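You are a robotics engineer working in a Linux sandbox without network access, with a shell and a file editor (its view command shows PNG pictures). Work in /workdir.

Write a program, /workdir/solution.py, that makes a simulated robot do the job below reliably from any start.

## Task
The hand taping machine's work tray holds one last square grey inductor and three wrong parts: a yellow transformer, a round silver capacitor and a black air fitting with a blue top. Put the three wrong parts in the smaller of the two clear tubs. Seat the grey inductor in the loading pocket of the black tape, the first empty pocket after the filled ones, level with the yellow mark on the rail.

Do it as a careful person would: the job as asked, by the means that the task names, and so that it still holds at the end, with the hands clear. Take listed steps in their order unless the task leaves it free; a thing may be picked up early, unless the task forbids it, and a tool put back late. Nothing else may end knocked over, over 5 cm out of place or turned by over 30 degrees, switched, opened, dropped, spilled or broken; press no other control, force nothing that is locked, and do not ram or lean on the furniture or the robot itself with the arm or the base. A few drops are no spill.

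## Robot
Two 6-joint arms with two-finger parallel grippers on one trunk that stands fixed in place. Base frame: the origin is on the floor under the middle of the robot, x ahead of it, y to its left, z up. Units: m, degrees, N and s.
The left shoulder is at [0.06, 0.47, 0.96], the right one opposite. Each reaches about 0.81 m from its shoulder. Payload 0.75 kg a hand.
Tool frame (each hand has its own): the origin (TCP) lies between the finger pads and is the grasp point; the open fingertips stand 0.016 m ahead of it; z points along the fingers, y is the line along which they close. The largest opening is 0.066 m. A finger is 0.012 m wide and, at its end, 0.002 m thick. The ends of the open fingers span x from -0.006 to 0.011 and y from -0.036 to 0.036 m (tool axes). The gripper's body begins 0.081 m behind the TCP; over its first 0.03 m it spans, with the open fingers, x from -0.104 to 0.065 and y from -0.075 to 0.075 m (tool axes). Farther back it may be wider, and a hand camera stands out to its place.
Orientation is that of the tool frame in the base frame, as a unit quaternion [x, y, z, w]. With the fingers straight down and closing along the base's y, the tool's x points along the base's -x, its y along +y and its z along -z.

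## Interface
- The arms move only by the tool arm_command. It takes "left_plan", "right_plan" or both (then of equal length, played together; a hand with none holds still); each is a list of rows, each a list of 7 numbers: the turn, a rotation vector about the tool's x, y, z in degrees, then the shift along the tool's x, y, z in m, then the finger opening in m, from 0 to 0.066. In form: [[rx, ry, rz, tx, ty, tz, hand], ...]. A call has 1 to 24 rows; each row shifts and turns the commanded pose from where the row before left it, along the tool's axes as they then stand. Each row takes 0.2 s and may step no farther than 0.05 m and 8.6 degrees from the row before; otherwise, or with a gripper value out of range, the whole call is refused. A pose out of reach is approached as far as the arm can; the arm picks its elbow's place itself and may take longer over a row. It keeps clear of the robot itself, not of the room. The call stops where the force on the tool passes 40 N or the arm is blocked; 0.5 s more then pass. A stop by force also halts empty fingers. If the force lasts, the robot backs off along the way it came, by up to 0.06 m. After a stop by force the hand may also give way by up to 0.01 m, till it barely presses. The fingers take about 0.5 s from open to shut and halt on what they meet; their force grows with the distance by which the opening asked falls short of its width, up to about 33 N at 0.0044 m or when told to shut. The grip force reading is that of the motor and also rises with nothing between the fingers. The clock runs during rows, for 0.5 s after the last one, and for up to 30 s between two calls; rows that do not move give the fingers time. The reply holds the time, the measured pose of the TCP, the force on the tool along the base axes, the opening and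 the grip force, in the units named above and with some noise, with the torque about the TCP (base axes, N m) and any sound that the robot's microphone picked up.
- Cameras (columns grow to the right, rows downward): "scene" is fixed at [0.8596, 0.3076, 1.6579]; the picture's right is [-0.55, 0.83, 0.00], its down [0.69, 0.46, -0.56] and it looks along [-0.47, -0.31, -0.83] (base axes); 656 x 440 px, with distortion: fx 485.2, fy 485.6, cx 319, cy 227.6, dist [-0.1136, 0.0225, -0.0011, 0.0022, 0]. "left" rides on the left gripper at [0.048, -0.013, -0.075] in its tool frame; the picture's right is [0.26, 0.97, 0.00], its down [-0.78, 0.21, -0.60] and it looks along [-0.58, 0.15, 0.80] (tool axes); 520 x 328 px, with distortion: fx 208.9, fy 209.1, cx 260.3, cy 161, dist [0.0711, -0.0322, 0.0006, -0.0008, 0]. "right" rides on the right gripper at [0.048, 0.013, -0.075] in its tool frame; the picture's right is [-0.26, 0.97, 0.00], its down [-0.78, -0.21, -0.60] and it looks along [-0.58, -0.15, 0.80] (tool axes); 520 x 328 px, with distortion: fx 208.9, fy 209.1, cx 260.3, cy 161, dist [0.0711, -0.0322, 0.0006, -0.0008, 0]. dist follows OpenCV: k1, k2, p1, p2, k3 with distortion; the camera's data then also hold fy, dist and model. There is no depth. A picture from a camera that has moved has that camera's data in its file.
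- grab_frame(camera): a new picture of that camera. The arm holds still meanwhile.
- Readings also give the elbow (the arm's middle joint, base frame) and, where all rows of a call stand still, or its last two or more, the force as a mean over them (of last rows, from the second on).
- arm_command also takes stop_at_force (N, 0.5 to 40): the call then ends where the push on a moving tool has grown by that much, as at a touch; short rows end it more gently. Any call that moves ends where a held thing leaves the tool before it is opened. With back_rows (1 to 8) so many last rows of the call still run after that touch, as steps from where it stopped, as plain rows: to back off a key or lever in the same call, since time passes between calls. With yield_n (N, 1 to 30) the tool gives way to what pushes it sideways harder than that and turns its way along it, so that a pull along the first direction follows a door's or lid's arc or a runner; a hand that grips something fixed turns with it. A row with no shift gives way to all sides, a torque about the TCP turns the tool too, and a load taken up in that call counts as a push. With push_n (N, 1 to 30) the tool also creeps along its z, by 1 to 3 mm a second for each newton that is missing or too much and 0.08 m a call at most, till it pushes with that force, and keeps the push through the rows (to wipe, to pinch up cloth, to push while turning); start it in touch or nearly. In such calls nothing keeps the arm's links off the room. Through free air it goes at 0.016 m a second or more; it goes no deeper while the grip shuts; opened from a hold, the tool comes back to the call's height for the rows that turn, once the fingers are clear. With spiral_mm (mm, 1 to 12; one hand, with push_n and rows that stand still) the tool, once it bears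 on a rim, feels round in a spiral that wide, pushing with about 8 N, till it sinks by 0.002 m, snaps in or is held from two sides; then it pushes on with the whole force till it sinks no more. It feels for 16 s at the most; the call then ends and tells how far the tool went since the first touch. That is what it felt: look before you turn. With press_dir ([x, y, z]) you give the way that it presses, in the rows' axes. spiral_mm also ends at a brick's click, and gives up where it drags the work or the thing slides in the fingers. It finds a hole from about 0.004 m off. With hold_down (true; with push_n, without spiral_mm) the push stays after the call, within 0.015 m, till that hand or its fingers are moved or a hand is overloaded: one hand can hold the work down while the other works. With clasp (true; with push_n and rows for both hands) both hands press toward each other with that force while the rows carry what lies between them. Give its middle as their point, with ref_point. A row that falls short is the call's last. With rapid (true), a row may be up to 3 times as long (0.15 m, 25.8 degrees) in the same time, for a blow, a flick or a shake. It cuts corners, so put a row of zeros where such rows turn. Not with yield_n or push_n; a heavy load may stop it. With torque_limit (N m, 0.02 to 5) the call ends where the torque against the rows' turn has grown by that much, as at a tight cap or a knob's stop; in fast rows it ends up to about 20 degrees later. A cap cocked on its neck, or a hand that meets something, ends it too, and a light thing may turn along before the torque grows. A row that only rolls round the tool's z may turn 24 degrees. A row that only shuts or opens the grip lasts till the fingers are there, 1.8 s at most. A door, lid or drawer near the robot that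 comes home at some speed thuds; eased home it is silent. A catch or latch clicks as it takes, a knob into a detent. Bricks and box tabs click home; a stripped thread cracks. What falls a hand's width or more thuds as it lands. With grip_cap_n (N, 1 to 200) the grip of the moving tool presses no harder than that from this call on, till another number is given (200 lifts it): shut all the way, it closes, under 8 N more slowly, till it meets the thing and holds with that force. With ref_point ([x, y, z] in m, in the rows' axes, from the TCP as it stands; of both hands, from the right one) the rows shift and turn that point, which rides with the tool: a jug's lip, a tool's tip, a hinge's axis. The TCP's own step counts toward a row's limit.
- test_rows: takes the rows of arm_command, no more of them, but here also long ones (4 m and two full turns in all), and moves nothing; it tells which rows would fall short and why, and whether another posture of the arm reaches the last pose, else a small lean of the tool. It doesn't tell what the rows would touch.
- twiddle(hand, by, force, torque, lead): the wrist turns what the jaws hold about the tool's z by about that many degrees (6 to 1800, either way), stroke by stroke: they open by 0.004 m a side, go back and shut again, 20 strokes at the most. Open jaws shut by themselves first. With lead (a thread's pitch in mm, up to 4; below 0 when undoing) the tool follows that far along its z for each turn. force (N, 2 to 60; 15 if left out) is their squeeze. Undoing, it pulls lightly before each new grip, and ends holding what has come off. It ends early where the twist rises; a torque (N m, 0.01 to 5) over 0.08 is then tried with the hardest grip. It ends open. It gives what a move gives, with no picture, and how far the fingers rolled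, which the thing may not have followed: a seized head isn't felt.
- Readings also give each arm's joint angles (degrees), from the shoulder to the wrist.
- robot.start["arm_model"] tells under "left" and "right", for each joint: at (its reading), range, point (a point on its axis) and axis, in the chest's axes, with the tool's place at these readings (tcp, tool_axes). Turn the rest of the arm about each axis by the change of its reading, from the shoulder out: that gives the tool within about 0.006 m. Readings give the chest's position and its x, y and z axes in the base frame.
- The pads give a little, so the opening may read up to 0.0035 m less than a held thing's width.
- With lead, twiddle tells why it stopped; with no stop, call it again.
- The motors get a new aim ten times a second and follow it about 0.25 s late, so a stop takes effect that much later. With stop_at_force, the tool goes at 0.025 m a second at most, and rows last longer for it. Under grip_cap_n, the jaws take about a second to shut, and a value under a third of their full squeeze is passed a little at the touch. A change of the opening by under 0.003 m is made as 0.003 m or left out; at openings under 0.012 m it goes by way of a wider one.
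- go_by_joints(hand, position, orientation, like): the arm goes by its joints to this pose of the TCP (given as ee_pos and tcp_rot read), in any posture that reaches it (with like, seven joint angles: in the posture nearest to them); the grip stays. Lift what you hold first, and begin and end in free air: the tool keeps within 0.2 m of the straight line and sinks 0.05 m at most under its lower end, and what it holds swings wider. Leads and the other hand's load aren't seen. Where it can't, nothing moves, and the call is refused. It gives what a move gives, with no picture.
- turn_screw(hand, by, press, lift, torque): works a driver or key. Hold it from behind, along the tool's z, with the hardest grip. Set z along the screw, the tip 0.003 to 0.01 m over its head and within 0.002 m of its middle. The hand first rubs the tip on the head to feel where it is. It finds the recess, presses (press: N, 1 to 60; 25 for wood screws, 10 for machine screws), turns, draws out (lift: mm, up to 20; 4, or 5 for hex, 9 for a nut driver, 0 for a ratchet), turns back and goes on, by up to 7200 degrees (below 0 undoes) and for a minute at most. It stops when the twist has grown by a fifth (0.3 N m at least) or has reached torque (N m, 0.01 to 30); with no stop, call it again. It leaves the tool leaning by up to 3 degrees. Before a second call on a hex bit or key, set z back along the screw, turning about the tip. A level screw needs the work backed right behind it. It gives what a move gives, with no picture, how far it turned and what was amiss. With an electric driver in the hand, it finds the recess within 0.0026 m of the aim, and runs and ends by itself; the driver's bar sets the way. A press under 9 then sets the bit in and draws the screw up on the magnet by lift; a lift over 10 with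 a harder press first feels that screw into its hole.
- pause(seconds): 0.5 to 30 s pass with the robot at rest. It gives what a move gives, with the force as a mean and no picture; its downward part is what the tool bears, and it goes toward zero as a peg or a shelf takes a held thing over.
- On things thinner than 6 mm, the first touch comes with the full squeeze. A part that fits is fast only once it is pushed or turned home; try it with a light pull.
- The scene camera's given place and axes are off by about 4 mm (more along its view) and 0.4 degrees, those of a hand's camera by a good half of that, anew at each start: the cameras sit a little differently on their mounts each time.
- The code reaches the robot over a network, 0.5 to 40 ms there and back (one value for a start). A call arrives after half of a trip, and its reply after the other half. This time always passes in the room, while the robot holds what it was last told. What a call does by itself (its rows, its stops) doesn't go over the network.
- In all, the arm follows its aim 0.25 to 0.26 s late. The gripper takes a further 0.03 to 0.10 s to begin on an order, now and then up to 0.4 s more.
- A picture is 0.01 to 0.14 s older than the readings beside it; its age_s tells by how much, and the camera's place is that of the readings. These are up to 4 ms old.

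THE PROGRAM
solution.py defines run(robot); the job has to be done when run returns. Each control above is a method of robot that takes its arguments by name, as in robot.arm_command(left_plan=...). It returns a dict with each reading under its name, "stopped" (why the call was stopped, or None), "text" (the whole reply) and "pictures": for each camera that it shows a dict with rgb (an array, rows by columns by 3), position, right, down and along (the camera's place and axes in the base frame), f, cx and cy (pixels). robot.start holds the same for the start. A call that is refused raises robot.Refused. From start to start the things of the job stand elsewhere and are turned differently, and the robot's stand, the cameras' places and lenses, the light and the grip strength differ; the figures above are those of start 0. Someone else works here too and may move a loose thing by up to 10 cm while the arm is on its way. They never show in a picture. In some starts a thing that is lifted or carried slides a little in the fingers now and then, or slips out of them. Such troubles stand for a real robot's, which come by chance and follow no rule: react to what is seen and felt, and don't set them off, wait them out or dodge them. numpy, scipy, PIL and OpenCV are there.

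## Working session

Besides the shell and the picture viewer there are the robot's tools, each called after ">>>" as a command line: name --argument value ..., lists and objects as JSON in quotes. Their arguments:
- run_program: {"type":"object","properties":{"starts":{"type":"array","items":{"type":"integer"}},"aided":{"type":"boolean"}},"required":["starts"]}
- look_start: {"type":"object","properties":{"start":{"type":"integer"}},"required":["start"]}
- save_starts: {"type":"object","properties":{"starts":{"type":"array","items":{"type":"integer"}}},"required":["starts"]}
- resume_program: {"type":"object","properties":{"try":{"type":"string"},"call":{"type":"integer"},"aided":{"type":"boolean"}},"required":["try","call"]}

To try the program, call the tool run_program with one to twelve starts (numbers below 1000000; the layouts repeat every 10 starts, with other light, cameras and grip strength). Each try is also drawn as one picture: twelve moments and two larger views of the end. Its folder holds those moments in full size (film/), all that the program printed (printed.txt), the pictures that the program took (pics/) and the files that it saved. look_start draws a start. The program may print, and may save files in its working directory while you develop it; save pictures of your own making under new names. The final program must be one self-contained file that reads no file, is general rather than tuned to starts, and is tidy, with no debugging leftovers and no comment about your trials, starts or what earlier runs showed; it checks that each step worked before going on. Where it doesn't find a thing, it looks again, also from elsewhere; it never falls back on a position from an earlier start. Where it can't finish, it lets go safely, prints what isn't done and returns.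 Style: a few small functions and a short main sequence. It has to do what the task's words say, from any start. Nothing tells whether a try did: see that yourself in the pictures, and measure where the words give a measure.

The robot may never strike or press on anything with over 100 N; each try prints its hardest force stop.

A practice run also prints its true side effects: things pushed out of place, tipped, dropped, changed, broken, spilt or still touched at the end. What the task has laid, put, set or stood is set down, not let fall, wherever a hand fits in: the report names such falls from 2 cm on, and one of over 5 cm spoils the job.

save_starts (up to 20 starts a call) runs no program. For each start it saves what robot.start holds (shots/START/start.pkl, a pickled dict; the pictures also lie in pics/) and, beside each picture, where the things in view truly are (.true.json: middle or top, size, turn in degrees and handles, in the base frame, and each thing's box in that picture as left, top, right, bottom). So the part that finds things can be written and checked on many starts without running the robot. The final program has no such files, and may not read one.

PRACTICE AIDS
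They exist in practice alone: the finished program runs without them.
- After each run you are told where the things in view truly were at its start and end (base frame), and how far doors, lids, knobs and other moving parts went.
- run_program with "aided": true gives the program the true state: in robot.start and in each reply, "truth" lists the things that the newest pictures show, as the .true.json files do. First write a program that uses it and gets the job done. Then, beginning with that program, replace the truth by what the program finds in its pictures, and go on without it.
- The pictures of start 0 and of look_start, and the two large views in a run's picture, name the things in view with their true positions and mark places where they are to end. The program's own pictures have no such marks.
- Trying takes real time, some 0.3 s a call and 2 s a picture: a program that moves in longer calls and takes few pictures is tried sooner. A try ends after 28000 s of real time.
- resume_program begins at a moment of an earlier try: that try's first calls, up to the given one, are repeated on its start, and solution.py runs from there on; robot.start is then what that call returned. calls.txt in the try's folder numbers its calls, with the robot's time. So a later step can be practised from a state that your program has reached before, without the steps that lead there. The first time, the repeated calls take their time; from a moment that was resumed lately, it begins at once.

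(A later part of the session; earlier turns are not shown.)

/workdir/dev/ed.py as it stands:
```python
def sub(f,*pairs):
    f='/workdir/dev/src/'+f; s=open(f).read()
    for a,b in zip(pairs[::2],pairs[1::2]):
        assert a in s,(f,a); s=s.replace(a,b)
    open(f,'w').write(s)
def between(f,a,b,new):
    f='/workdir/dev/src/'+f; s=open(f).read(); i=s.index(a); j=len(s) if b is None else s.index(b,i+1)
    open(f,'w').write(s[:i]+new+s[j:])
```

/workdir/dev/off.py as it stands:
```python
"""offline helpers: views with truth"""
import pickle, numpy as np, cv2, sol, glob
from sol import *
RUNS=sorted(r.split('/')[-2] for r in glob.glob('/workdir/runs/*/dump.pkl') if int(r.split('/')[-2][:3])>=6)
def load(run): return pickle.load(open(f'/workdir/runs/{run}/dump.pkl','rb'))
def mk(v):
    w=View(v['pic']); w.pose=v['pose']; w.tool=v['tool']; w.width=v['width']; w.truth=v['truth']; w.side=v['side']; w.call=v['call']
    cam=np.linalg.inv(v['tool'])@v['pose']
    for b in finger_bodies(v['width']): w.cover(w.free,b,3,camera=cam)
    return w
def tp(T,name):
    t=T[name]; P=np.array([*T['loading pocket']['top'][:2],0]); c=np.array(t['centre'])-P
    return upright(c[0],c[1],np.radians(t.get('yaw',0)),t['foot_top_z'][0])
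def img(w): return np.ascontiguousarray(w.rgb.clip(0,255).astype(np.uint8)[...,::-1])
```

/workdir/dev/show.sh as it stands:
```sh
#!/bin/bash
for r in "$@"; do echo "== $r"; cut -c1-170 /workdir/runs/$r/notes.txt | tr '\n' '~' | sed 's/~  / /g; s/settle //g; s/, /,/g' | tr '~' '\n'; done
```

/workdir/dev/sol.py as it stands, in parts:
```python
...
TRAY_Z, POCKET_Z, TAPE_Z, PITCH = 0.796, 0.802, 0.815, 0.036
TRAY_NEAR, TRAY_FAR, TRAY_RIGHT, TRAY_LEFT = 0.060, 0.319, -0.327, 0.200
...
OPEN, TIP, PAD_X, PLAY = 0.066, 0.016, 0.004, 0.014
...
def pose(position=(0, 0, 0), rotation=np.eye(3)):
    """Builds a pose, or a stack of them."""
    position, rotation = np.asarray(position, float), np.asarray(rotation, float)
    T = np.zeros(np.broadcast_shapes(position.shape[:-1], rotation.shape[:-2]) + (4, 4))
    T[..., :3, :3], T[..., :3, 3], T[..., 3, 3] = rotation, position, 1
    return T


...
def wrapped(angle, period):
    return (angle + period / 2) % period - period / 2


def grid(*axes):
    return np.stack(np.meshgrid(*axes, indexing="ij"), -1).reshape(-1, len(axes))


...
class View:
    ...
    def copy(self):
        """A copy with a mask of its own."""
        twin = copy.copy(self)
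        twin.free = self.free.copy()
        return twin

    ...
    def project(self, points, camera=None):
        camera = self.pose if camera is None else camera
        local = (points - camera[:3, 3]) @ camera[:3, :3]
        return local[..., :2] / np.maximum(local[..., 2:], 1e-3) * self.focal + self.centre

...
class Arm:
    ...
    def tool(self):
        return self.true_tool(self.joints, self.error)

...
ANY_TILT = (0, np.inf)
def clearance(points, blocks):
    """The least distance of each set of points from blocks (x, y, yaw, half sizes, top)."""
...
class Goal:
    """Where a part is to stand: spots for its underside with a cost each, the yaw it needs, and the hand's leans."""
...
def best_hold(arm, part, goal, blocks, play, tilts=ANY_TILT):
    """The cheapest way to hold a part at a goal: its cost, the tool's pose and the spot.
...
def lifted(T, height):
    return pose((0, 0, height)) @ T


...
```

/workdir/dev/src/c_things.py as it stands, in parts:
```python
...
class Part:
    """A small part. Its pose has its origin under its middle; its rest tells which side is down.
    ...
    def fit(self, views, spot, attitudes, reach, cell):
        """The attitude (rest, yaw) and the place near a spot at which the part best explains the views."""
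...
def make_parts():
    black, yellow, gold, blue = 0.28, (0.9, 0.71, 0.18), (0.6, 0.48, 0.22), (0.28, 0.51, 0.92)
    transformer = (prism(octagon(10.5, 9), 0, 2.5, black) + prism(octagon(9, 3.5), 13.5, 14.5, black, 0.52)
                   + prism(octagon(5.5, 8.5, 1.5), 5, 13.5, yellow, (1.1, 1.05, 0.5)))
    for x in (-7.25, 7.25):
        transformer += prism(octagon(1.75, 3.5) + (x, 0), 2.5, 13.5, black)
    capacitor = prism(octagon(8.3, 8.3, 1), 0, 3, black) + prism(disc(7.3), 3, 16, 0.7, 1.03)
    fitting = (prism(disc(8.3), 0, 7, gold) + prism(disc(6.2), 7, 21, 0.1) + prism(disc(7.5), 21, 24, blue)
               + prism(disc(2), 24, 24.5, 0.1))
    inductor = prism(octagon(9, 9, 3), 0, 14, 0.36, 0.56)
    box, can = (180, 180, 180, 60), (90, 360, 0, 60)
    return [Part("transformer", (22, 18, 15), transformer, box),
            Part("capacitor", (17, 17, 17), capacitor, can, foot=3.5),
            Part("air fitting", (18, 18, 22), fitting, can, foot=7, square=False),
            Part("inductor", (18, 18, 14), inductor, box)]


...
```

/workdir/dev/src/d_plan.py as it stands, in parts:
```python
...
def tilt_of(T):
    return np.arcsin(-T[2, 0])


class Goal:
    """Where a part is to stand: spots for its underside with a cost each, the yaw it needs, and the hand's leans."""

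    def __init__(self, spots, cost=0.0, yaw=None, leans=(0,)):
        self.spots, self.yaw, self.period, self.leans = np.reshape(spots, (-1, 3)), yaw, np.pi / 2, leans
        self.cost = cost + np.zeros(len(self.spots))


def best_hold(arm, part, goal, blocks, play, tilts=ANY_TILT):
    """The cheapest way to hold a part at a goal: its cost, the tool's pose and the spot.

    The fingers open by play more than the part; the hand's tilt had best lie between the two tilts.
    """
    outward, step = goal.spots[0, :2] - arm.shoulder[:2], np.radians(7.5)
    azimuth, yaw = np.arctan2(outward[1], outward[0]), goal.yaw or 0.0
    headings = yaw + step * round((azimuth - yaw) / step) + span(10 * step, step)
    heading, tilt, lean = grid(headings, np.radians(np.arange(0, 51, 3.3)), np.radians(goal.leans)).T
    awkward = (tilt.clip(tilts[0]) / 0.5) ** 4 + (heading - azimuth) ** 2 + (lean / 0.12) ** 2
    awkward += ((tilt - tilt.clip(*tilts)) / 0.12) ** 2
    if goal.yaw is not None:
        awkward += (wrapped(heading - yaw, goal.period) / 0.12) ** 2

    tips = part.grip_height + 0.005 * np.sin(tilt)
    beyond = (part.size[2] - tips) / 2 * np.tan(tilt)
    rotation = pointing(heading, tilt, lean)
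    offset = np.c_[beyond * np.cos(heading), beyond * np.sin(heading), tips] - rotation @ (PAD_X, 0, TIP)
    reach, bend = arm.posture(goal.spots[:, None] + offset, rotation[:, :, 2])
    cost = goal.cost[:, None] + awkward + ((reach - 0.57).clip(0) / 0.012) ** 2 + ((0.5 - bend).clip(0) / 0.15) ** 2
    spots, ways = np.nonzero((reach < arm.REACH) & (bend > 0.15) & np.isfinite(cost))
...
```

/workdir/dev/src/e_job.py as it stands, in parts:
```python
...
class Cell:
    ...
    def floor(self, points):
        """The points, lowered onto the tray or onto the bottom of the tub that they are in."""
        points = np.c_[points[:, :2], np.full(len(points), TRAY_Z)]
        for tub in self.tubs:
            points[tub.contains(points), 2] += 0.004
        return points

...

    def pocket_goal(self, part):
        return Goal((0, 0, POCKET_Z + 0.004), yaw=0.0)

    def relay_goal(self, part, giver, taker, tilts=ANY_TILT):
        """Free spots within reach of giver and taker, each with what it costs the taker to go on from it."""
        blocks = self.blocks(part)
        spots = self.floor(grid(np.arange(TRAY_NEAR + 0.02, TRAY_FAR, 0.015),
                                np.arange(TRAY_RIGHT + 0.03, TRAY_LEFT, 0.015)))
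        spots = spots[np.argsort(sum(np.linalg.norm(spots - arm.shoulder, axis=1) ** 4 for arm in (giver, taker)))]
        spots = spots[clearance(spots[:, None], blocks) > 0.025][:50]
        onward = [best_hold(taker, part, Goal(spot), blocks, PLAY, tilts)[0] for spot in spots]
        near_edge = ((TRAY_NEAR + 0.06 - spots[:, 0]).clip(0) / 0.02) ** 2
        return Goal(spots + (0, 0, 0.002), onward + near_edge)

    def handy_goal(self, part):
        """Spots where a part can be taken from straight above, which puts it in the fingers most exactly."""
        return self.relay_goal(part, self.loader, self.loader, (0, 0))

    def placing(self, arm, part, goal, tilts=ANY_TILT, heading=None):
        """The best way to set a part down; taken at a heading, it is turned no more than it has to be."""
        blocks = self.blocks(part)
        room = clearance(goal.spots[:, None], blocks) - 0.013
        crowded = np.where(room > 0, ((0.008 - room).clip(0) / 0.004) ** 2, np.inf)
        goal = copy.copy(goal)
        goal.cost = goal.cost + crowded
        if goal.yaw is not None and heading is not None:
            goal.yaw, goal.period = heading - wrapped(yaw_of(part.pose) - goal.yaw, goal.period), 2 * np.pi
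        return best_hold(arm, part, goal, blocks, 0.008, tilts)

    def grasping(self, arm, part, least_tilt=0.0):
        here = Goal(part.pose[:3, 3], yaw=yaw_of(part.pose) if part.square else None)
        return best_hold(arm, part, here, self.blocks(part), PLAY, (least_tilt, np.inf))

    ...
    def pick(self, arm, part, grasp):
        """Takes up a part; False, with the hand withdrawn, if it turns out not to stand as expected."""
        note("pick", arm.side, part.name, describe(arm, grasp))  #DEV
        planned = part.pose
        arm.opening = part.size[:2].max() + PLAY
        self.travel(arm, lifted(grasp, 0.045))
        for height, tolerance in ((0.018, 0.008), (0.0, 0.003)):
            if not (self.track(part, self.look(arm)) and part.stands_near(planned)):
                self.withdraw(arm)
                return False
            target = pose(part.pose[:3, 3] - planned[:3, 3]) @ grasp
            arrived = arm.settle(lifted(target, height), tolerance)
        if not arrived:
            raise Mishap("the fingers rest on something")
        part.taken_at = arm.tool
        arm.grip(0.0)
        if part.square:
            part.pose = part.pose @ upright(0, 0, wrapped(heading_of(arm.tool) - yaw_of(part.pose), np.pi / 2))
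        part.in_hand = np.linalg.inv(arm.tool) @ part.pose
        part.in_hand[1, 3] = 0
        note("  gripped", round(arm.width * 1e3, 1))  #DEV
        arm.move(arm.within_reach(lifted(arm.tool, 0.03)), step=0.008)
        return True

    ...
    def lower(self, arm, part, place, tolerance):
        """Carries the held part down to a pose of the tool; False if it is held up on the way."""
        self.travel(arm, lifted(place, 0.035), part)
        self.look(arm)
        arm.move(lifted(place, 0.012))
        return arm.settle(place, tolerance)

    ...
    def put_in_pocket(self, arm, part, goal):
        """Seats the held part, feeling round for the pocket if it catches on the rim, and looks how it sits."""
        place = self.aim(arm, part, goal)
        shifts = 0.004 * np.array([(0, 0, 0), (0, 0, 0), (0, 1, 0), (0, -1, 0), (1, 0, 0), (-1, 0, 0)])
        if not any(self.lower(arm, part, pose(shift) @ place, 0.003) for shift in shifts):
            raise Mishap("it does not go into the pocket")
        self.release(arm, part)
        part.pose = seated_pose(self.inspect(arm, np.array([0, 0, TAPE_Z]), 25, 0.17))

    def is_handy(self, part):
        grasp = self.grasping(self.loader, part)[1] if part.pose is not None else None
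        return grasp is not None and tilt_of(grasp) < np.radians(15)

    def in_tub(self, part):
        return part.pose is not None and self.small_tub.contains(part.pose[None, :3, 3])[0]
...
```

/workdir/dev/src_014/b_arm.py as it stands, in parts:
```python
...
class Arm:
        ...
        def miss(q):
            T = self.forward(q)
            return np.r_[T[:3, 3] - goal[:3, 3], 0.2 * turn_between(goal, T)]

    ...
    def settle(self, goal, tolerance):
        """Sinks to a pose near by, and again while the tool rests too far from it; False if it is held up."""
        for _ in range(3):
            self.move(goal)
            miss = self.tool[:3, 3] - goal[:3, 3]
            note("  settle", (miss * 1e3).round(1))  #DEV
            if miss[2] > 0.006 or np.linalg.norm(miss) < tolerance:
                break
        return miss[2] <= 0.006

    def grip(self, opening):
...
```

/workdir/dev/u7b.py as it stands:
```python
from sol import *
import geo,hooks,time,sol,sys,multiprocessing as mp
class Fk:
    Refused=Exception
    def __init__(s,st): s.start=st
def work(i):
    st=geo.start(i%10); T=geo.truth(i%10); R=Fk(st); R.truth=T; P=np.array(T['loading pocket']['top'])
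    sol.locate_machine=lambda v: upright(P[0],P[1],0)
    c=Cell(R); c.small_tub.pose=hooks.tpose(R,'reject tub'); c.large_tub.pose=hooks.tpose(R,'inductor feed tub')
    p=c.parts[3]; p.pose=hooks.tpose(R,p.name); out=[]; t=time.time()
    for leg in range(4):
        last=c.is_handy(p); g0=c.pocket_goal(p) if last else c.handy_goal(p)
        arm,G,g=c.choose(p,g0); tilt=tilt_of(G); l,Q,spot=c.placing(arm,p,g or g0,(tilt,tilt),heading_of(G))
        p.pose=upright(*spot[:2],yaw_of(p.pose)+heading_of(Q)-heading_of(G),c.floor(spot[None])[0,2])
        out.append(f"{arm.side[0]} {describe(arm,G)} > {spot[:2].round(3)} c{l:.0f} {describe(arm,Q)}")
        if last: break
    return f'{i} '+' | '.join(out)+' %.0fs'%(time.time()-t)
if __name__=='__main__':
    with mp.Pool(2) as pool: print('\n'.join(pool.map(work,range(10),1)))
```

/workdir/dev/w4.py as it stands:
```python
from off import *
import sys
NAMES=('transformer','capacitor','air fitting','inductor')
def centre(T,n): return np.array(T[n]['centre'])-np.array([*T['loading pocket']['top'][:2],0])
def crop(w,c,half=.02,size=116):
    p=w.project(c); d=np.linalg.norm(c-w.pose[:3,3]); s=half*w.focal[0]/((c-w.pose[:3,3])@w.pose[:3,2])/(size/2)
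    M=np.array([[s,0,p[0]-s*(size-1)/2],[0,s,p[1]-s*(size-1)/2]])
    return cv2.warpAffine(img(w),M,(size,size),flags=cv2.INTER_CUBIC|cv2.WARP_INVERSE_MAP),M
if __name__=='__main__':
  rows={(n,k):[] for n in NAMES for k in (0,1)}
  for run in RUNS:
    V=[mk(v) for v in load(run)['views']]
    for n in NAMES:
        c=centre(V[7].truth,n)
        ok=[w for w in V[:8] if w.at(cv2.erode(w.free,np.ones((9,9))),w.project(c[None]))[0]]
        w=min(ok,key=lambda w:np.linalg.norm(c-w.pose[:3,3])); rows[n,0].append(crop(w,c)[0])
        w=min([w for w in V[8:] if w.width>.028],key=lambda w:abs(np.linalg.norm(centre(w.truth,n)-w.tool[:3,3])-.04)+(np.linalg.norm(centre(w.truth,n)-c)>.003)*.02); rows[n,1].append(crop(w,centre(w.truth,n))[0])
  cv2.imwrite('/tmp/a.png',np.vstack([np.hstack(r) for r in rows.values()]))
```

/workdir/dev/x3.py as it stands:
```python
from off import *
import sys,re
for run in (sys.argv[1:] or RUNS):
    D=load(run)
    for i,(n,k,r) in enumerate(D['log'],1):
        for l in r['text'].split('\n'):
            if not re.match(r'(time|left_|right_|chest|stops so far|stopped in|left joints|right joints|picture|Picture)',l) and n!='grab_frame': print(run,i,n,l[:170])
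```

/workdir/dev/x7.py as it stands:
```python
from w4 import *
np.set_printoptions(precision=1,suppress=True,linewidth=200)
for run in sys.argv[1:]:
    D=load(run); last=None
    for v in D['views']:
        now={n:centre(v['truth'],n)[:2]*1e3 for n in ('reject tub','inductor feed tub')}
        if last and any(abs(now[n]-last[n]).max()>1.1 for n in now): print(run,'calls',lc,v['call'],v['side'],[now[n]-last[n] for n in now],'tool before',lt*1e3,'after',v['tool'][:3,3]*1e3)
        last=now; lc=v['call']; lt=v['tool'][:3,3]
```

>>> run_program --starts '[48,36,42]' --aided true

```text
start 48: the program ran to its end; ended at 553 s after 300 calls; force stops 1, the hardest at 40 N; side effects: inductor tipped; picture: runs/016_start48/film.png
truly, at the start (base frame, m): transformer middle [0.537, -0.078, 0.803], turned 70.0 degrees; far hand taper reject tub middle [0.671, -0.14, 0.826], turned 84.0 degrees; capacitor middle [0.58, -0.183, 0.804], turned -56.0 degrees; air fitting middle [0.618, 0.224, 0.807], turned 21.0 degrees; inductor middle [0.629, 0.034, 0.807], turned -84.0 degrees; far hand taper loading pocket top [0.44, 0.06, 0.802], turned -90.0 degrees; narrow carrier tape reel middle [0.509, -0.68, 0.828], turned 90.0 degrees; far hand taper supply spindle middle [0.517, -0.68, 0.83], turned to -0.1 degrees (shut 0.0, open 360.0); far hand taper feed button middle [0.358, -0.11, 0.778], slid to -0.0 (shut 0.0, open 0.004); inductor feed tub middle [0.6, 0.093, 0.818], turned -86.0 degrees
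truly, at the end (base frame, m): transformer middle [0.693, -0.153, 0.807], turned 91.0 degrees; far hand taper reject tub middle [0.671, -0.14, 0.826], turned 84.0 degrees; capacitor middle [0.662, -0.153, 0.808], turned 131.0 degrees; air fitting middle [0.683, -0.127, 0.811], turned 29.0 degrees; far hand taper loading pocket top [0.44, 0.06, 0.802], turned -90.0 degrees; far hand taper feed button middle [0.358, -0.11, 0.778], slid to -0.0 (shut 0.0, open 0.004)
truly, parts that move: far hand taper supply spindle turns from 0 (shut) to 360 (open) degrees: -0.1 at the start, -0.1 to -0.1 on the way, -0.1 at the end; far hand taper feed button slides from 0 (shut) to 4 (open) mm: -0 at the start, -0 to -0 on the way, -0 at the end; far hand taper sealing head slides from 0 (shut) to 11 (open) mm: -0 at the start, -0 to -0 on the way, -0 at the end; far hand taper heat dial turns from 0 (shut) to 210 (open) degrees: 140 at the start, 140 to 140 on the way, 140 at the end; far hand taper emergency stop button slides from 0 (shut) to 12 (open) mm: 0 at the start, 0 to 0 on the way, 0 at the end; far hand taper leader button slides from 0 (shut) to 4 (open) mm: -0 at the start, -0 to -0 on the way, -0 at the end
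Gave up seating the inductor: it was not found.
Not done: the inductor was not seen seated in the loading pocket.

start 36: the program ran to its end; ended at 375 s after 232 calls; force stops 0; side effects: none; picture: runs/016_start36/film.png
truly, at the start (base frame, m): transformer middle [0.541, -0.126, 0.803], turned 129.0 degrees; far hand taper reject tub middle [0.635, -0.081, 0.826], turned -93.0 degrees; capacitor middle [0.49, -0.073, 0.804], turned -96.0 degrees; air fitting middle [0.562, 0.295, 0.807], turned 82.0 degrees; inductor middle [0.579, 0.086, 0.807], turned -84.0 degrees; far hand taper loading pocket top [0.39, 0.11, 0.802], turned -90.0 degrees; narrow carrier tape reel middle [0.459, -0.63, 0.828], turned 90.0 degrees; far hand taper supply spindle middle [0.468, -0.63, 0.83], turned to -0.1 degrees (shut 0.0, open 360.0); inductor feed tub middle [0.55, 0.144, 0.818], turned -86.0 degrees; far hand taper feed button middle [0.308, -0.06, 0.778], slid to -0.0 (shut 0.0, open 0.004)
truly, at the end (base frame, m): transformer middle [0.645, -0.053, 0.807], turned -154.0 degrees; far hand taper reject tub middle [0.635, -0.051, 0.826], turned -93.0 degrees; air fitting middle [0.609, -0.044, 0.809], turned -7.0 degrees; inductor middle [0.393, 0.11, 0.809], turned 0.0 degrees; far hand taper loading pocket top [0.39, 0.11, 0.802], turned -90.0 degrees; far hand taper feed button middle [0.308, -0.06, 0.778], slid to -0.0 (shut 0.0, open 0.004); narrow carrier tape reel middle [0.459, -0.63, 0.828], turned 90.0 degrees; far hand taper supply spindle middle [0.468, -0.63, 0.83], turned to -0.1 degrees (shut 0.0, open 360.0); inductor feed tub middle [0.55, 0.144, 0.818], turned -86.0 degrees
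truly, parts that move: far hand taper supply spindle turns from 0 (shut) to 360 (open) degrees: -0.1 at the start, -0.1 to -0.1 on the way, -0.1 at the end; far hand taper feed button slides from 0 (shut) to 4 (open) mm: -0 at the start, -0 to -0 on the way, -0 at the end; far hand taper sealing head slides from 0 (shut) to 11 (open) mm: -0 at the start, -0 to -0 on the way, -0 at the end; far hand taper heat dial turns from 0 (shut) to 210 (open) degrees: 140 at the start, 140 to 140 on the way, 140 at the end; far hand taper power switch turns from -25 (shut) to 25 (open) degrees: 25 at the start, 25 to 25 on the way, 25 at the end; far hand taper emergency stop button slides from 0 (shut) to 12 (open) mm: 0 at the start, 0 to 0 on the way, 0 at the end

start 42: the program ran to its end; ended at 383 s after 245 calls; force stops 0; side effects: none; picture: runs/016_start42/film.png
truly, at the start (base frame, m): transformer middle [0.494, -0.148, 0.803], turned -127.0 degrees; far hand taper reject tub middle [0.611, -0.136, 0.826], turned 171.0 degrees; capacitor middle [0.462, -0.105, 0.804], turned 113.0 degrees; air fitting middle [0.555, 0.247, 0.807], turned -68.0 degrees; inductor middle [0.542, 0.052, 0.807], turned -84.0 degrees; far hand taper loading pocket top [0.39, 0.11, 0.802], turned -90.0 degrees; far hand taper feed button middle [0.308, -0.06, 0.778], slid to -0.0 (shut 0.0, open 0.004); inductor feed tub middle [0.513, 0.11, 0.818], turned -86.0 degrees
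truly, at the end (base frame, m): transformer middle [0.606, -0.113, 0.807], turned -21.0 degrees; far hand taper reject tub middle [0.611, -0.136, 0.826], turned 171.0 degrees; capacitor middle [0.597, -0.142, 0.808], turned 154.0 degrees; air fitting middle [0.64, -0.128, 0.811], turned -136.0 degrees; inductor middle [0.391, 0.111, 0.809], turned -82.0 degrees; far hand taper loading pocket top [0.39, 0.11, 0.802], turned -90.0 degrees; far hand taper sealing head middle [0.39, 0.61, 0.834], slid to -0.0 (shut 0.0, open 0.011); far hand taper feed button middle [0.308, -0.06, 0.778], slid to -0.0 (shut 0.0, open 0.004); narrow carrier tape reel middle [0.459, -0.63, 0.828], turned 90.0 degrees; inductor feed tub middle [0.513, 0.11, 0.818], turned -86.0 degrees; far hand taper heat dial middle [0.579, 0.6, 0.885], turned to 140.0 degrees (shut 0.0, open 210.0)
truly, parts that move: far hand taper feed button slides from 0 (shut) to 4 (open) mm: -0 at the start, -0 to -0 on the way, -0 at the end; far hand taper supply spindle turns from 0 (shut) to 360 (open) degrees: -0.1 at the start, -0.1 to -0.1 on the way, -0.1 at the end; far hand taper sealing head slides from 0 (shut) to 11 (open) mm: -0 at the start, -0 to -0 on the way, -0 at the end; far hand taper heat dial turns from 0 (shut) to 210 (open) degrees: 140 at the start, 140 to 140 on the way, 140 at the end
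```

```bash
cd /workdir/dev; for r in 016_start48 016_start36 016_start42; do ./show.sh $r | sed -n '/^pick.*inductor/,$p' | cut -c1-260 | head -12; echo ------; done; python3 x3.py 016_start48 016_start36 016_start42 | cut -c1-150;  python3 x7.py 016_start48 016_start36 016_start42; ./show.sh 016_start36 | head -14 | cut -c1-330
```

```text
pick left inductor h-68 t46 l-0 r0.592 see ind r1 s0.72 [0.188,-0.021] 20 err(-1.5,5.0,14) [0.3,-0.6,5.5] see ind r1 s0.66 [0.187,-0.019] 20 err(-2.0,7.0,14) [-1.5,-0.2,0.0] gripped 16.8
put left inductor [0.11,0.198,0.798] cost 8.419 h23 t43 l0 r0.447 [0.6,0.4,-0.4]
pick left inductor h-68 t-0 l0 r0.539 see ind r1 s0.31 [0.116,0.21] 87 err(-11.9,-54.9,29 LYING) small tub 43.3 47.2 err(0.0,0.0,-1) large tub 44.1 48.6 err(1.0,1.0,0) see ind r1 s0.36 [0.097,0.238] 54 err(-31.0,-27.5,-4 LYING) see ind r1 s0.17 [0.309,0.083] 2
------
pick left inductor h-73 t30 l-0 r0.570 see ind r1 s0.75 [0.188,-0.022] 13 err(-1.0,1.5,7) [-1.0,-0.1,3.4] see ind r1 s0.72 [0.188,-0.021] 15 err(-1.5,2.5,9) [-0.1,0.7,0.4] gripped 16.8
put left inductor [0.155,0.078,0.802] cost 1.313 h0 t30 l0 r0.479 [0.5,1.2,-1.0]
pick left inductor h0 t-0 l0 r0.568 see ind r1 s0.64 [0.156,0.078] 92 err(-1.0,-0.8,1) [0.0,-0.1,-0.2] see ind r1 s0.61 [0.155,0.078] 92 err(-2.0,-0.8,1) [-0.2,0.3,-0.6] gripped 16.8
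put left inductor [0.0,0.0,0.806] cost 0.706 h0 t-0 l0 r0.496
FAULT rim (0,0) [0.1,0.3,0.6] after look [0.257,0.13,0.445]
FAULT rim (0,0.01) [-0.5,-2.2,4.4] [-0.3,-2.3,4.3] [1.0,-2.5,4.3] after look [0.653,-2.364,4.051]
FAULT rim (-0.013,0) [1.4,-1.0,4.5] [1.8,-1.0,4.2] [1.8,-1.1,4.2] after look [1.68,-1.107,4.223]
FAULT rim (0.009,0) [1.8,-0.6,3.9] [2.1,-0.6,3.9] [2.0,-0.7,3.9] after look [2.114,-0.93,3.994]
FAULT rim (0,0) [1.4,0.9,0.1] after look [1.14,0.791,0.182] seated 0.92 [0.003,-0.0,0.816] 0
------
pick left inductor h-72 t33 l0 r0.547 see ind r0 s0.82 [0.152,-0.058] 8 err(-0.5,0.0,2) [-1.3,-1.2,0.9] see ind r0 s0.04 [0.163,-0.052] 31 err(28.5,-73.0,26) small tub 38.3 41.2 err(1.0,0.0,0) large tub 37.7 40.2 err(2.0,0.0,-0) see ind r1 s0.82 [0.134,0.022] 
pick left inductor h-82 t7 l0 r0.563 see ind r1 s0.74 [0.137,0.022] 8 err(2.5,0.5,3) [-0.5,-0.0,3.0] see ind r1 s0.78 [0.137,0.022] 10 err(2.5,1.0,5) [-0.5,0.0,-0.1] gripped 16.9
put left inductor [0.0,0.0,0.806] cost 2.828 h-89 t3 l0 r0.487
FAULT rim (0,0) [1.4,1.8,-0.7] after look [2.354,1.358,-0.357]
FAULT rim (0,0.01) [1.4,-0.2,3.4] [1.4,-0.2,3.4] [1.4,-0.4,3.4] after look [1.972,-0.351,3.699]
FAULT rim (-0.013,0) [0.4,-0.7,4.3] [1.2,-1.4,4.2] [1.3,-1.4,4.1] after look [2.184,-0.532,4.192]
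FAULT rim (0.009,0) [1.6,-0.5,3.7] [1.6,-0.7,3.7] [1.6,-0.8,3.8] after look [2.559,-1.067,4.28]
FAULT rim (0,0) [0.1,1.1,-0.7] after look [0.885,1.122,-0.661] seated 0.89 [-0.0,0.002,0.818] 8
------
016_start36 calls 34 37 right [array([ 0., 30.]), array([0., 0.])] tool before [  95.4 -255.9 1023.2] after [ 149.  -233.7  863. ]
== 016_start36
left cal [0.2,0.6,0.3,-0.5,-1.1,0.1] [-6.1,1.7,7.2,1.7,-0.4,-1.1] 927 839
right cal [0.5,0.3,0.2,-0.4,-1.4,-2.3] [-3.4,-0.7,3.6,-3.6,1.4,1.1] 590 493 small tub 44.9 25.3 err(0.0,0.0,-0) large tub 44.0 25.3 err(2.0,1.0,0) see air r0 s0.76 [0.175,0.187] 30 err(3.0,1.5,38) see tra r0 s0.85 [0.152,-0.236] 127 err(0.5,-0.5,-2) see ind r1 s0.94 [0.188,-0.024] 9 err(-1.0,-0.5,3) see cap r0 s0.94 [0.101,-0.18
pick right transformer h-38 t33 l0 r0.572 see tra r0 s0.95 [0.15,-0.236] 129 err(-1.0,0.0,0) [0.1,-0.7,0.5] see tra r0 s0.89 [0.15,-0.236] 129 err(-1.5,-0.5,0) [-0.3,-0.9,-1.7] gripped 16.8
put right transformer [0.259,-0.199,0.809] cost 13.146 h0 t33 l10 r0.593 shows 4.6 small tub 20.8 11.1 err(1.0,0.0,-0)
put right transformer [0.253,-0.168,0.809] cost 36.391 h-7 t33 l20 r0.590 [0.3,-0.4,0.1] small tub 30.8 33.4 err(1.0,1.0,0) see tra r0 s0.88 [0.256,-0.164] 24 err(1.0,0.5,1)
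pick right capacitor h-2 t36 l0 r0.509 see cap r0 s1.13 [0.101,-0.183] -6 err(1.0,0.0,0) [0.5,0.6,0.4] see cap r0 s1.10 [0.102,-0.182] -8 err(1.5,0.5,-2) [0.8,-0.1,-0.2] gripped 15.5
put right capacitor [0.265,-0.19,0.814] cost 37.983 h-22 t36 l20 r0.591 shows 7.1 [-1.2,0.5,-1.8] small tub 30.2 32.6 err(1.0,1.0,0) see tra r0 s0.88 [0.256,-0.163] 26 err(1.0,0.0,0) see cap r1 s1.01 [0.272,-0.18] 174 err(-1.0,0.5,2 LYING)
pick left air fitting h-60 t13 l-0 r0.505 see air r0 s0.86 [0.173,0.183] 52 err(0.5,-2.0,-30) [-0.3,0.3,-0.4] see air r0 s0.81 [0.173,0.183] 1 err(0.5,-2.0,9) [-0.2,1.7,-0.3] gripped 13.5
put left air fitting [0.095,-0.117,0.798] cost 3.402 h-37 t20 l0 r0.576 [-2.2,0.3,-1.8]
pick right air fitting h45 t33 l0 r0.519 see air r0 s0.83 [0.093,-0.115] -5 err(1.2,0.6,-19) [0.9,-0.4,2.2] see air r0 s0.83 [0.094,-0.114] -38 err(1.7,1.6,38) [-1.5,1.6,1.7] gripped 13.5
put right air fitting [0.238,-0.182,0.819] cost 34.684 h0 t33 l10 r0.588 shows 8.8 [-0.2,-1.6,-4.8] small tub 29.6 32.4 err(1.0,1.0,-0) see air r1 s0.69 [0.22,-0.153] 171 err(0.5,1.0,-2 LYING) see tra r0 s0.88 [0.256,-0.163] 28 err(1.0,0.0,2) see cap r1 s1.02 [0.272,-0.18] 174 err(-1.0,0.5,2 LYING)
pick left inductor h-73 t30 l-0 r0.570 see ind r1 s0.75 [0.188,-0.022] 13 err(-1.0,1.5,7) [-1.0,-0.1,3.4] see ind r1 s0.72 [0.188,-0.021] 15 err(-1.5,2.5,9) [-0.1,0.7,0.4] gripped 16.8
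put left inductor [0.155,0.078,0.802] cost 1.313 h0 t30 l0 r0.479 [0.5,1.2,-1.0]
```

```bash
cd /workdir/dev; cat > y2.py <<'EOF'
from w4 import *
np.set_printoptions(precision=1,suppress=True,linewidth=200)
rows=[]
for run in sys.argv[1:]:
    D=load(run); ims=[]
    vs=[v for v in D['views'] if v['opening']==0 and np.linalg.norm(v['tool'][:2,3])<.03]
    for v in vs:
        w=mk(v); c=centre(v['truth'],'inductor')
        if v['tool'][2,3]>.845 and len(ims): continue
        im=crop(w,w.tool[:3,3]+.008*w.tool[:3,2],.04,220)[0]
        cv2.putText(im,'%s c%d'%(run[9:],v['call']),(2,12),0,.42,(0,0,255),1); ims.append(im)
        print(run,v['call'],'part',c*1e3,'tilt',v['truth']['inductor'].get('tilt'),'tool',v['tool'][:3,3]*1e3,'inhand',(v['tool'][:3,:3].T@(c-v['tool'][:3,3]))*1e3,'w%.1f'%(v['width']*1e3))
    while len(ims)<6: ims.append(ims[0]*0)
    rows.append(np.hstack(ims[:6]))
cv2.imwrite('/tmp/a.png',np.vstack(rows))
EOF
python3 y2.py 016_start48 016_start36 016_start42
```

```text
Traceback (most recent call last):
  File "/workdir/dev/y2.py", line 13, in <module>
    while len(ims)<6: ims.append(ims[0]*0)
                                 ~~~^^^
IndexError: list index out of range
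```

View /tmp/a.png

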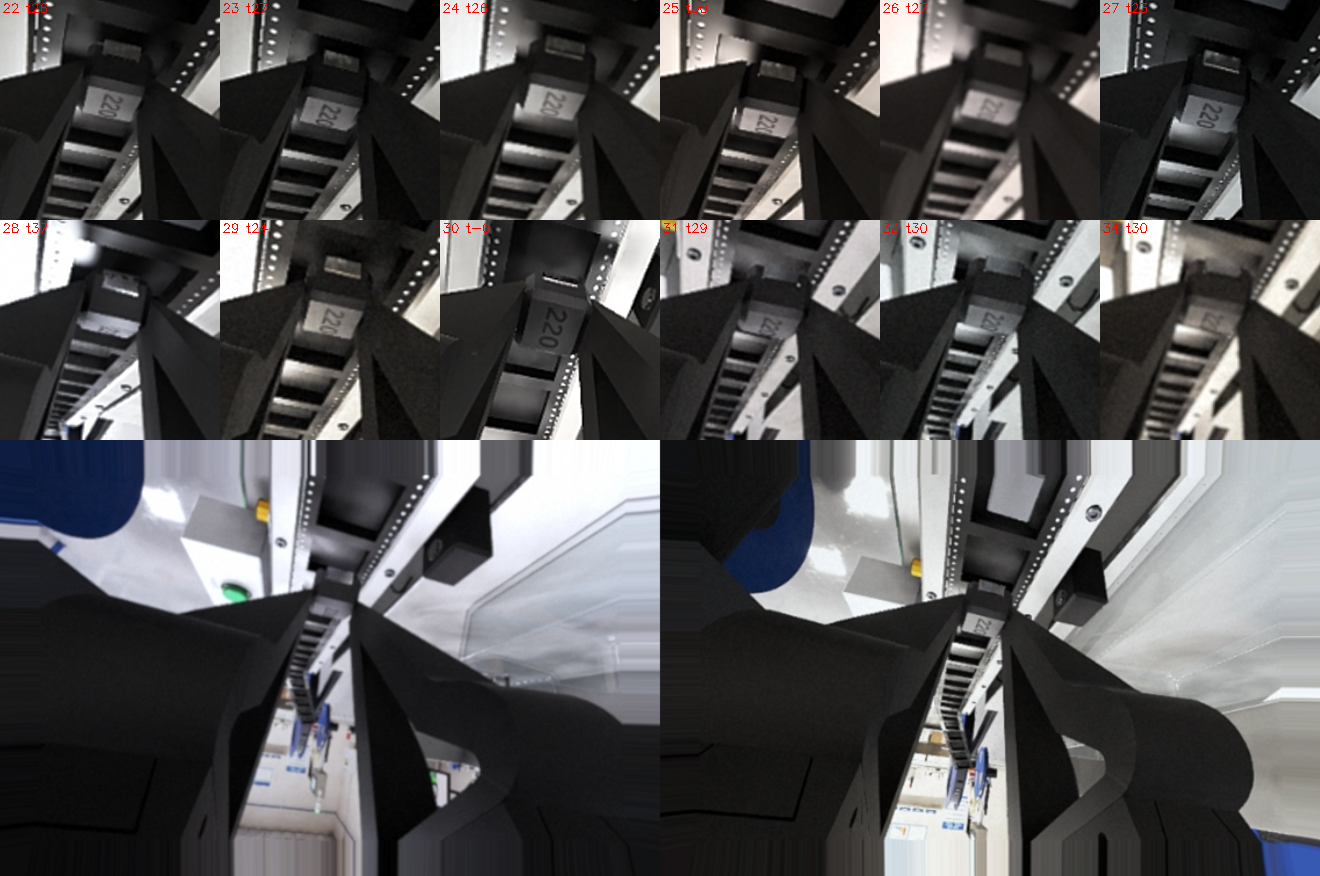

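```bash
cd /workdir/dev; grep -c "see ind r1 s0.[6-9]" ../runs/01[2-6]*/notes.txt | grep -v ":0"; cat > y3.py <<'EOF'
from w4 import *
np.set_printoptions(precision=1,suppress=True,linewidth=200)
D=load('016_start48'); ims=[]
V=D['views']; k=[i for i,v in enumerate(V) if v['side']=='left' and np.linalg.norm(v['tool'][:3,3]-centre(V[7]['truth'],'inductor'))<.08][0]
for v in V[k:k+4]+V[k+6:k+8]:
    w=mk(v); c=centre(v['truth'],'inductor'); im=img(w)[24:-24,24:-24].copy()
    p=w.project(c)-24; cv2.circle(im,tuple(p.astype(int)),14,(0,0,255),1)
    cv2.putText(im,'c%d'%(v['call']),(2,12),0,.42,(0,0,255),1); ims.append(cv2.resize(im,(440,278)))
    print(v['call'],'part',c*1e3,v['truth']['inductor'].get('tilt'),'tool',v['tool'][:3,3]*1e3,'w%.1f'%(v['width']*1e3))
cv2.imwrite('/tmp/a.png',np.vstack([np.hstack(ims[:3]),np.hstack(ims[3:6])]))
print(V[k]['call'],V[k+3]['call'])
EOF
python3 y3.py
```

```text
../runs/015_start32/notes.txt:1
../runs/016_start36/notes.txt:5
../runs/016_start42/notes.txt:3
../runs/016_start48/notes.txt:3
180 part [189. -26. 807.] 0 tool [180.6 -16.7 861.3] w31.9
182 part [189. -26. 807.] 0 tool [187.8 -18.4 845.4] w31.9
190 part [121. 206. 840.] 4 tool [108.1 199.1 855.5] w16.8
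198 part [128. 265. 729.] 90 tool [113.  196.1 861.4] w31.9
208 part [128. 265. 729.] 90 tool [  52.2   82.7 1001.5] w65.8
211 part [128. 265. 729.] 90 tool [  41.6  119.5 1029.5] w65.8
180 198
```

View /tmp/a.png

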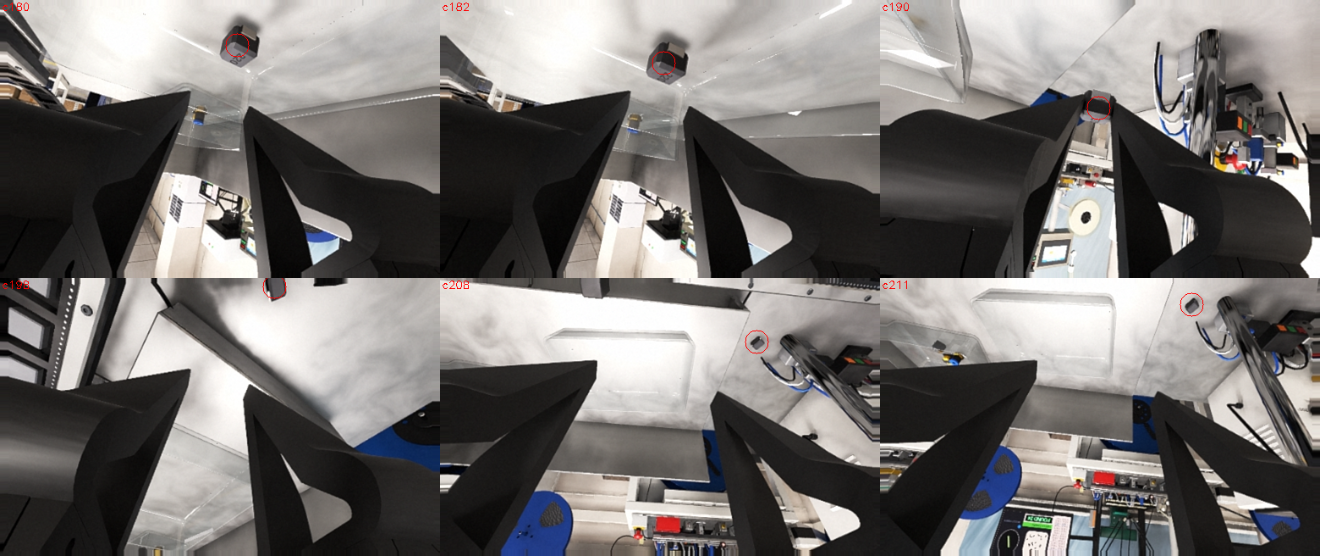

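```bash
cd /workdir/dev; diff <(cat src_014/c_things.py) src/c_things.py | grep -c '^[<>]'; cat > y4.py <<'EOF'
from w4 import *
import multiprocessing as mp
def work(run):
    D=load(run); V=[mk(v) for v in D['views'][:10]]; p=make_parts()[3]; c=centre(V[-1].truth,'inductor'); spot=np.r_[c[:2],c[2]-.007]
    out=[]
    for rest in range(4):
        s=p.fit(V,spot,[(rest,np.radians(y)) for y in range(0,180,15)],.012,.001); out.append((s.gain,s.strength))
    return run+' '+' '.join('r%d g%.2f s%.2f'%(k,g/out[0][0],s) for k,(g,s) in enumerate(out))
if __name__=='__main__':
    with mp.Pool(2) as pool: print('\n'.join(pool.map(work,[r for r in RUNS if r>='013'],1)))
EOF
python3 y4.py; grep -n "def roughly" -A4 src/c_things.py; grep -n "inductor" src/c_things.py | head
```

```text
42
013_start22 r0 g1.00 s0.80 r1 g0.99 s0.83 r2 g0.99 s0.83 r3 g0.91 s0.80
013_start23 r0 g1.00 s0.99 r1 g0.91 s0.98 r2 g0.91 s0.98 r3 g0.91 s0.99
013_start24 r0 g1.00 s0.84 r1 g1.06 s0.88 r2 g1.06 s0.88 r3 g0.91 s0.84
013_start25 r0 g1.00 s0.89 r1 g0.85 s0.85 r2 g0.85 s0.85 r3 g0.91 s0.89
013_start26 r0 g1.00 s0.78 r1 g0.95 s0.80 r2 g0.95 s0.80 r3 g0.91 s0.78
013_start27 r0 g1.00 s0.91 r1 g0.87 s0.88 r2 g0.87 s0.88 r3 g0.91 s0.91
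013_start28 r0 g1.00 s0.84 r1 g0.83 s0.80 r2 g0.83 s0.80 r3 g0.91 s0.84
013_start29 r0 g1.00 s0.93 r1 g0.81 s0.87 r2 g0.81 s0.87 r3 g0.91 s0.93
014_start30 r0 g1.00 s0.97 r1 g0.94 s0.96 r2 g0.94 s0.96 r3 g0.91 s0.97
014_start31 r0 g1.00 s0.71 r1 g0.85 s0.68 r2 g0.85 s0.68 r3 g0.91 s0.71
014_start33 r0 g1.00 s0.91 r1 g0.93 s0.91 r2 g0.93 s0.91 r3 g0.91 s0.91
014_start34 r0 g1.00 s0.85 r1 g0.86 s0.82 r2 g0.86 s0.82 r3 g0.91 s0.85
014_start38 r0 g1.00 s0.82 r1 g0.93 s0.82 r2 g0.93 s0.82 r3 g0.91 s0.82
015_start32 r0 g1.00 s0.81 r1 g1.03 s0.85 r2 g1.03 s0.85 r3 g0.91 s0.81
015_start37 r0 g1.00 s0.85 r1 g0.74 s0.74 r2 g0.74 s0.74 r3 g0.91 s0.85
015_start40 r0 g1.00 s0.86 r1 g0.89 s0.82 r2 g0.89 s0.82 r3 g0.91 s0.86
016_start36 r0 g1.00 s0.87 r1 g0.97 s0.90 r2 g0.97 s0.90 r3 g0.91 s0.87
016_start42 r0 g1.00 s0.78 r1 g0.99 s0.80 r2 g0.99 s0.80 r3 g0.91 s0.78
016_start48 r0 g1.00 s0.88 r1 g0.97 s0.91 r2 g0.97 s0.91 r3 g0.91 s0.88
152:    def roughly(self, views, spot):
153-        attitudes = [(rest, np.radians(yaw)) for rest, end in enumerate(self.turns) for yaw in range(0, end, 15)]
154-        return self.fit(views, spot, attitudes, 0.012, 0.001)
155-
156-    def adopt(self, views, rough, least=FAINT):
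192:    inductor = prism(octagon(9, 9, 3), 0, 14, 0.36, 0.56)
197:            Part("inductor", (18, 18, 14), inductor, box)]
277:    """The pose of the inductor, if the views show its light top inside the pocket and level with the tape."""
```

```bash
cd /workdir/dev; python3 - <<'EOF'
import sys; sys.path.insert(0,'/workdir/dev')
from ed import *
sub('c_things.py',
'''    box, can = (180, 180, 180, 60), (90, 360, 0, 60)
    return [Part("transformer", (22, 18, 15), transformer, box),
            Part("capacitor", (17, 17, 17), capacitor, can, foot=3.5),
            Part("air fitting", (18, 18, 22), fitting, can, foot=7, square=False),
            Part("inductor", (18, 18, 14), inductor, box)]
''','''    return [Part("transformer", (22, 18, 15), transformer, (180, 180, 180, 60)),
            Part("capacitor", (17, 17, 17), capacitor, (90, 360, 0, 60), foot=3.5),
            Part("air fitting", (18, 18, 22), fitting, (90, 360, 0, 60), foot=7, square=False),
            Part("inductor", (18, 18, 14), inductor, (90,))]
''')
sub('b_arm.py',
'''        """Sinks to a pose near by, and again while the tool rests too far from it; False if it is held up."""''',
'''        """Sinks to a pose near by, and again while the tool rests too far from it; returns how far it stays above."""''',
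'''        return miss[2] <= 0.006
''','''        return miss[2]
''')
between('e_job.py','    def pocket_goal(self, part):','    def placing(','''    def pocket_goal(self, part):
        return Goal((0, 0, POCKET_Z + 0.003), yaw=0.0)

    def relay_goal(self, part, giver, taker, tilts=ANY_TILT, yaw=None):
        """Free spots within reach of giver and taker, each with what it costs the taker to go on from it."""
        blocks = self.blocks(part)
        spots = self.floor(grid(np.arange(TRAY_NEAR + 0.02, TRAY_FAR, 0.015),
                                np.arange(TRAY_RIGHT + 0.03, TRAY_LEFT - 0.035, 0.015)))
        spots = spots[np.argsort(sum(np.linalg.norm(spots - arm.shoulder, axis=1) ** 4 for arm in (giver, taker)))]
        spots = spots[clearance(spots[:, None], blocks) > 0.025][:50]
        onward = [best_hold(taker, part, Goal(spot, yaw=yaw), blocks, PLAY, tilts)[0] for spot in spots]
        from_edge = np.minimum(spots[:, 0] - TRAY_NEAR, TRAY_LEFT - spots[:, 1])
        return Goal(spots + (0, 0, 0.002), onward + ((0.06 - from_edge).clip(0) / 0.02) ** 2, yaw)

    def handy_goal(self, part):
        """Spots where a part can be taken from straight above, which puts it in the fingers most exactly."""
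        return self.relay_goal(part, self.loader, self.loader, tilts=(0, 0), yaw=0.0)

''')
sub('e_job.py',
'''            arrived = arm.settle(lifted(target, height), tolerance)
        if not arrived:
''','''            held_up = arm.settle(lifted(target, height), tolerance)
        if held_up > 0.006:
''',
'''"""Carries the held part down to a pose of the tool; False if it is held up on the way."""''',
'''"""Carries the held part down to a pose of the tool; returns how far it is held up above it."""''',
'''        if not any(self.lower(arm, part, pose(shift) @ place, 0.003) for shift in shifts):
''','''        if all(self.lower(arm, part, pose(shift) @ place, 0.002) > 0.0022 for shift in shifts):
''')
EOF
python3 build.py; python3 u7b.py
```

```text
0 l h-76 t26 l-0 r0.541 > [0.14  0.033] c2 h-82 t26 l-0 r0.497 | l h0 t-0 l0 r0.552 > [0. 0.] c1 h0 t-0 l0 r0.460 1s
1 l h-76 t26 l-0 r0.563 > [0.17  0.063] c2 h-82 t26 l-0 r0.515 | l h0 t-0 l0 r0.565 > [0. 0.] c1 h0 t-0 l0 r0.460 1s
2 l h-76 t26 l-0 r0.569 > [0.125 0.033] c2 h-82 t26 l0 r0.504 | l h0 t-0 l0 r0.567 > [0. 0.] c1 h0 t-0 l0 r0.495 1s
3 l h-76 t26 l-0 r0.554 > [0.17  0.078] c2 h-82 t26 l-0 r0.510 | l h0 t-0 l0 r0.558 > [0. 0.] c1 h0 t-0 l0 r0.460 1s
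4 l h-76 t26 l-0 r0.568 > [0.125 0.033] c2 h-82 t26 l0 r0.505 | l h0 t-0 l0 r0.567 > [0. 0.] c1 h0 t-0 l0 r0.495 1s
5 l h-76 t26 l-0 r0.574 > [0.125 0.033] c2 h-82 t26 l0 r0.505 | l h0 t-0 l0 r0.567 > [0. 0.] c1 h0 t-0 l0 r0.495 1s
6 l h-69 t36 l0 r0.547 > [0.155 0.063] c4 h-75 t33 l0 r0.495 | l h0 t3 l0 r0.565 > [0. 0.] c1 h0 t3 l-0 r0.487 1s
7 l h-76 t26 l-0 r0.548 > [0.14  0.033] c2 h-82 t26 l-0 r0.497 | l h0 t-0 l0 r0.552 > [0. 0.] c1 h0 t-0 l0 r0.460 1s
8 l h-69 t50 l0 r0.588 > [0.155 0.063] c26 h-75 t33 l0 r0.560 | l h0 t23 l0 r0.574 > [0.14  0.078] c6 h0 t20 l0 r0.563 | l h0 t16 l0 r0.573 > [0.14  0.078] c6 h0 t16 l0 r0.573 | l h0 t16 l0 r0.573 > [0.14  0.078] c6 h0 t16 l0 r0.573 1s
9 l h-69 t36 l0 r0.543 > [0.155 0.063] c4 h-75 t33 l0 r0.495 | l h0 t3 l0 r0.565 > [0. 0.] c1 h0 t3 l-0 r0.487 1s
```

```bash
cd /workdir/dev; python3 - <<'EOF'
import sys; sys.path.insert(0,'/workdir/dev')
from ed import *
between('d_plan.py','class Goal:','def best_hold(','''class Goal:
    """Where a part is to stand: spots for its underside with a cost each, and the leans that the hand may have.

    If the part is to have a yaw, strictness is the most that missing it costs.
    """

    def __init__(self, spots, cost=0.0, leans=(0,), yaw=None, strictness=np.inf):
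        self.spots, self.leans = np.reshape(spots, (-1, 3)), leans
        self.yaw, self.period, self.strictness = yaw, np.pi / 2, strictness
        self.cost = cost + np.zeros(len(self.spots))


''')
sub('d_plan.py','awkward += (wrapped(heading - yaw, goal.period) / 0.12) ** 2','awkward += np.minimum((wrapped(heading - yaw, goal.period) / 0.12) ** 2, goal.strictness)')
sub('e_job.py',
'def relay_goal(self, part, giver, taker, tilts=ANY_TILT, yaw=None):','def relay_goal(self, part, giver, taker, tilts=ANY_TILT):',
'Goal(spot, yaw=yaw), blocks','Goal(spot), blocks',
'** 2, yaw)','** 2)',
'''        """Spots where a part can be taken from straight above, which puts it in the fingers most exactly."""
        return self.relay_goal(part, self.loader, self.loader, tilts=(0, 0), yaw=0.0)
''','''        """Spots where a part can be taken from straight above, which puts it in the fingers most exactly."""
        relay = self.relay_goal(part, self.loader, self.loader, tilts=(0, 0))
        return Goal(relay.spots, relay.cost, yaw=0.0, strictness=8)
''',
'''    def is_handy(self, part):
        grasp = self.grasping(self.loader, part)[1] if part.pose is not None else None
        return grasp is not None and tilt_of(grasp) < np.radians(15)
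''','''    def is_handy(self, part):
        """Whether a part has been moved already, or can be taken from nearly straight above."""
        grasp = self.grasping(self.loader, part)[1] if part.pose is not None else None
        return part.taken_at is not None or grasp is not None and tilt_of(grasp) < np.radians(15)
''')
EOF
python3 build.py; sed -i 's/        if last: break/        p.taken_at=G\n        if last: break/' u7b.py; python3 u7b.py; cp stub.py ../solution.py
```

```text
0 l h-76 t26 l-0 r0.541 > [0.125 0.033] c2 h-82 t26 l-0 r0.483 | l h0 t-0 l0 r0.539 > [0. 0.] c1 h0 t-0 l0 r0.460 1s
1 l h-76 t26 l-0 r0.563 > [0.155 0.033] c2 h-82 t26 l-0 r0.511 | l h0 t-0 l0 r0.565 > [0. 0.] c1 h0 t-0 l0 r0.460 1s
2 l h-76 t26 l-0 r0.569 > [0.125 0.033] c2 h-82 t26 l0 r0.504 | l h0 t-0 l0 r0.567 > [0. 0.] c1 h0 t-0 l0 r0.495 1s
3 l h-76 t26 l-0 r0.554 > [0.155 0.033] c2 h-82 t26 l-0 r0.511 | l h0 t-0 l0 r0.565 > [0. 0.] c1 h0 t-0 l0 r0.460 1s
4 l h-76 t26 l-0 r0.568 > [0.125 0.033] c2 h-82 t26 l0 r0.505 | l h0 t-0 l0 r0.567 > [0. 0.] c1 h0 t-0 l0 r0.495 1s
5 l h-76 t26 l-0 r0.574 > [0.125 0.033] c2 h-82 t26 l0 r0.505 | l h0 t-0 l0 r0.567 > [0. 0.] c1 h0 t-0 l0 r0.495 1s
6 l h-69 t36 l0 r0.547 > [0.155 0.048] c4 h-75 t33 l0 r0.500 | l h0 t7 l0 r0.563 > [0. 0.] c1 h0 t7 l0 r0.479 1s
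7 l h-76 t26 l-0 r0.548 > [0.14  0.033] c2 h-82 t26 l-0 r0.497 | l h0 t-0 l0 r0.552 > [0. 0.] c1 h0 t-0 l0 r0.460 1s
8 l h-69 t50 l0 r0.588 > [0.155 0.063] c23 h-75 t33 l0 r0.560 | l h0 t23 l0 r0.574 > [0. 0.] c1 h0 t23 l0 r0.511 0s
9 l h-69 t36 l0 r0.543 > [0.155 0.063] c4 h-75 t33 l0 r0.495 | l h0 t3 l0 r0.565 > [0. 0.] c1 h0 t3 l-0 r0.487 1s
```

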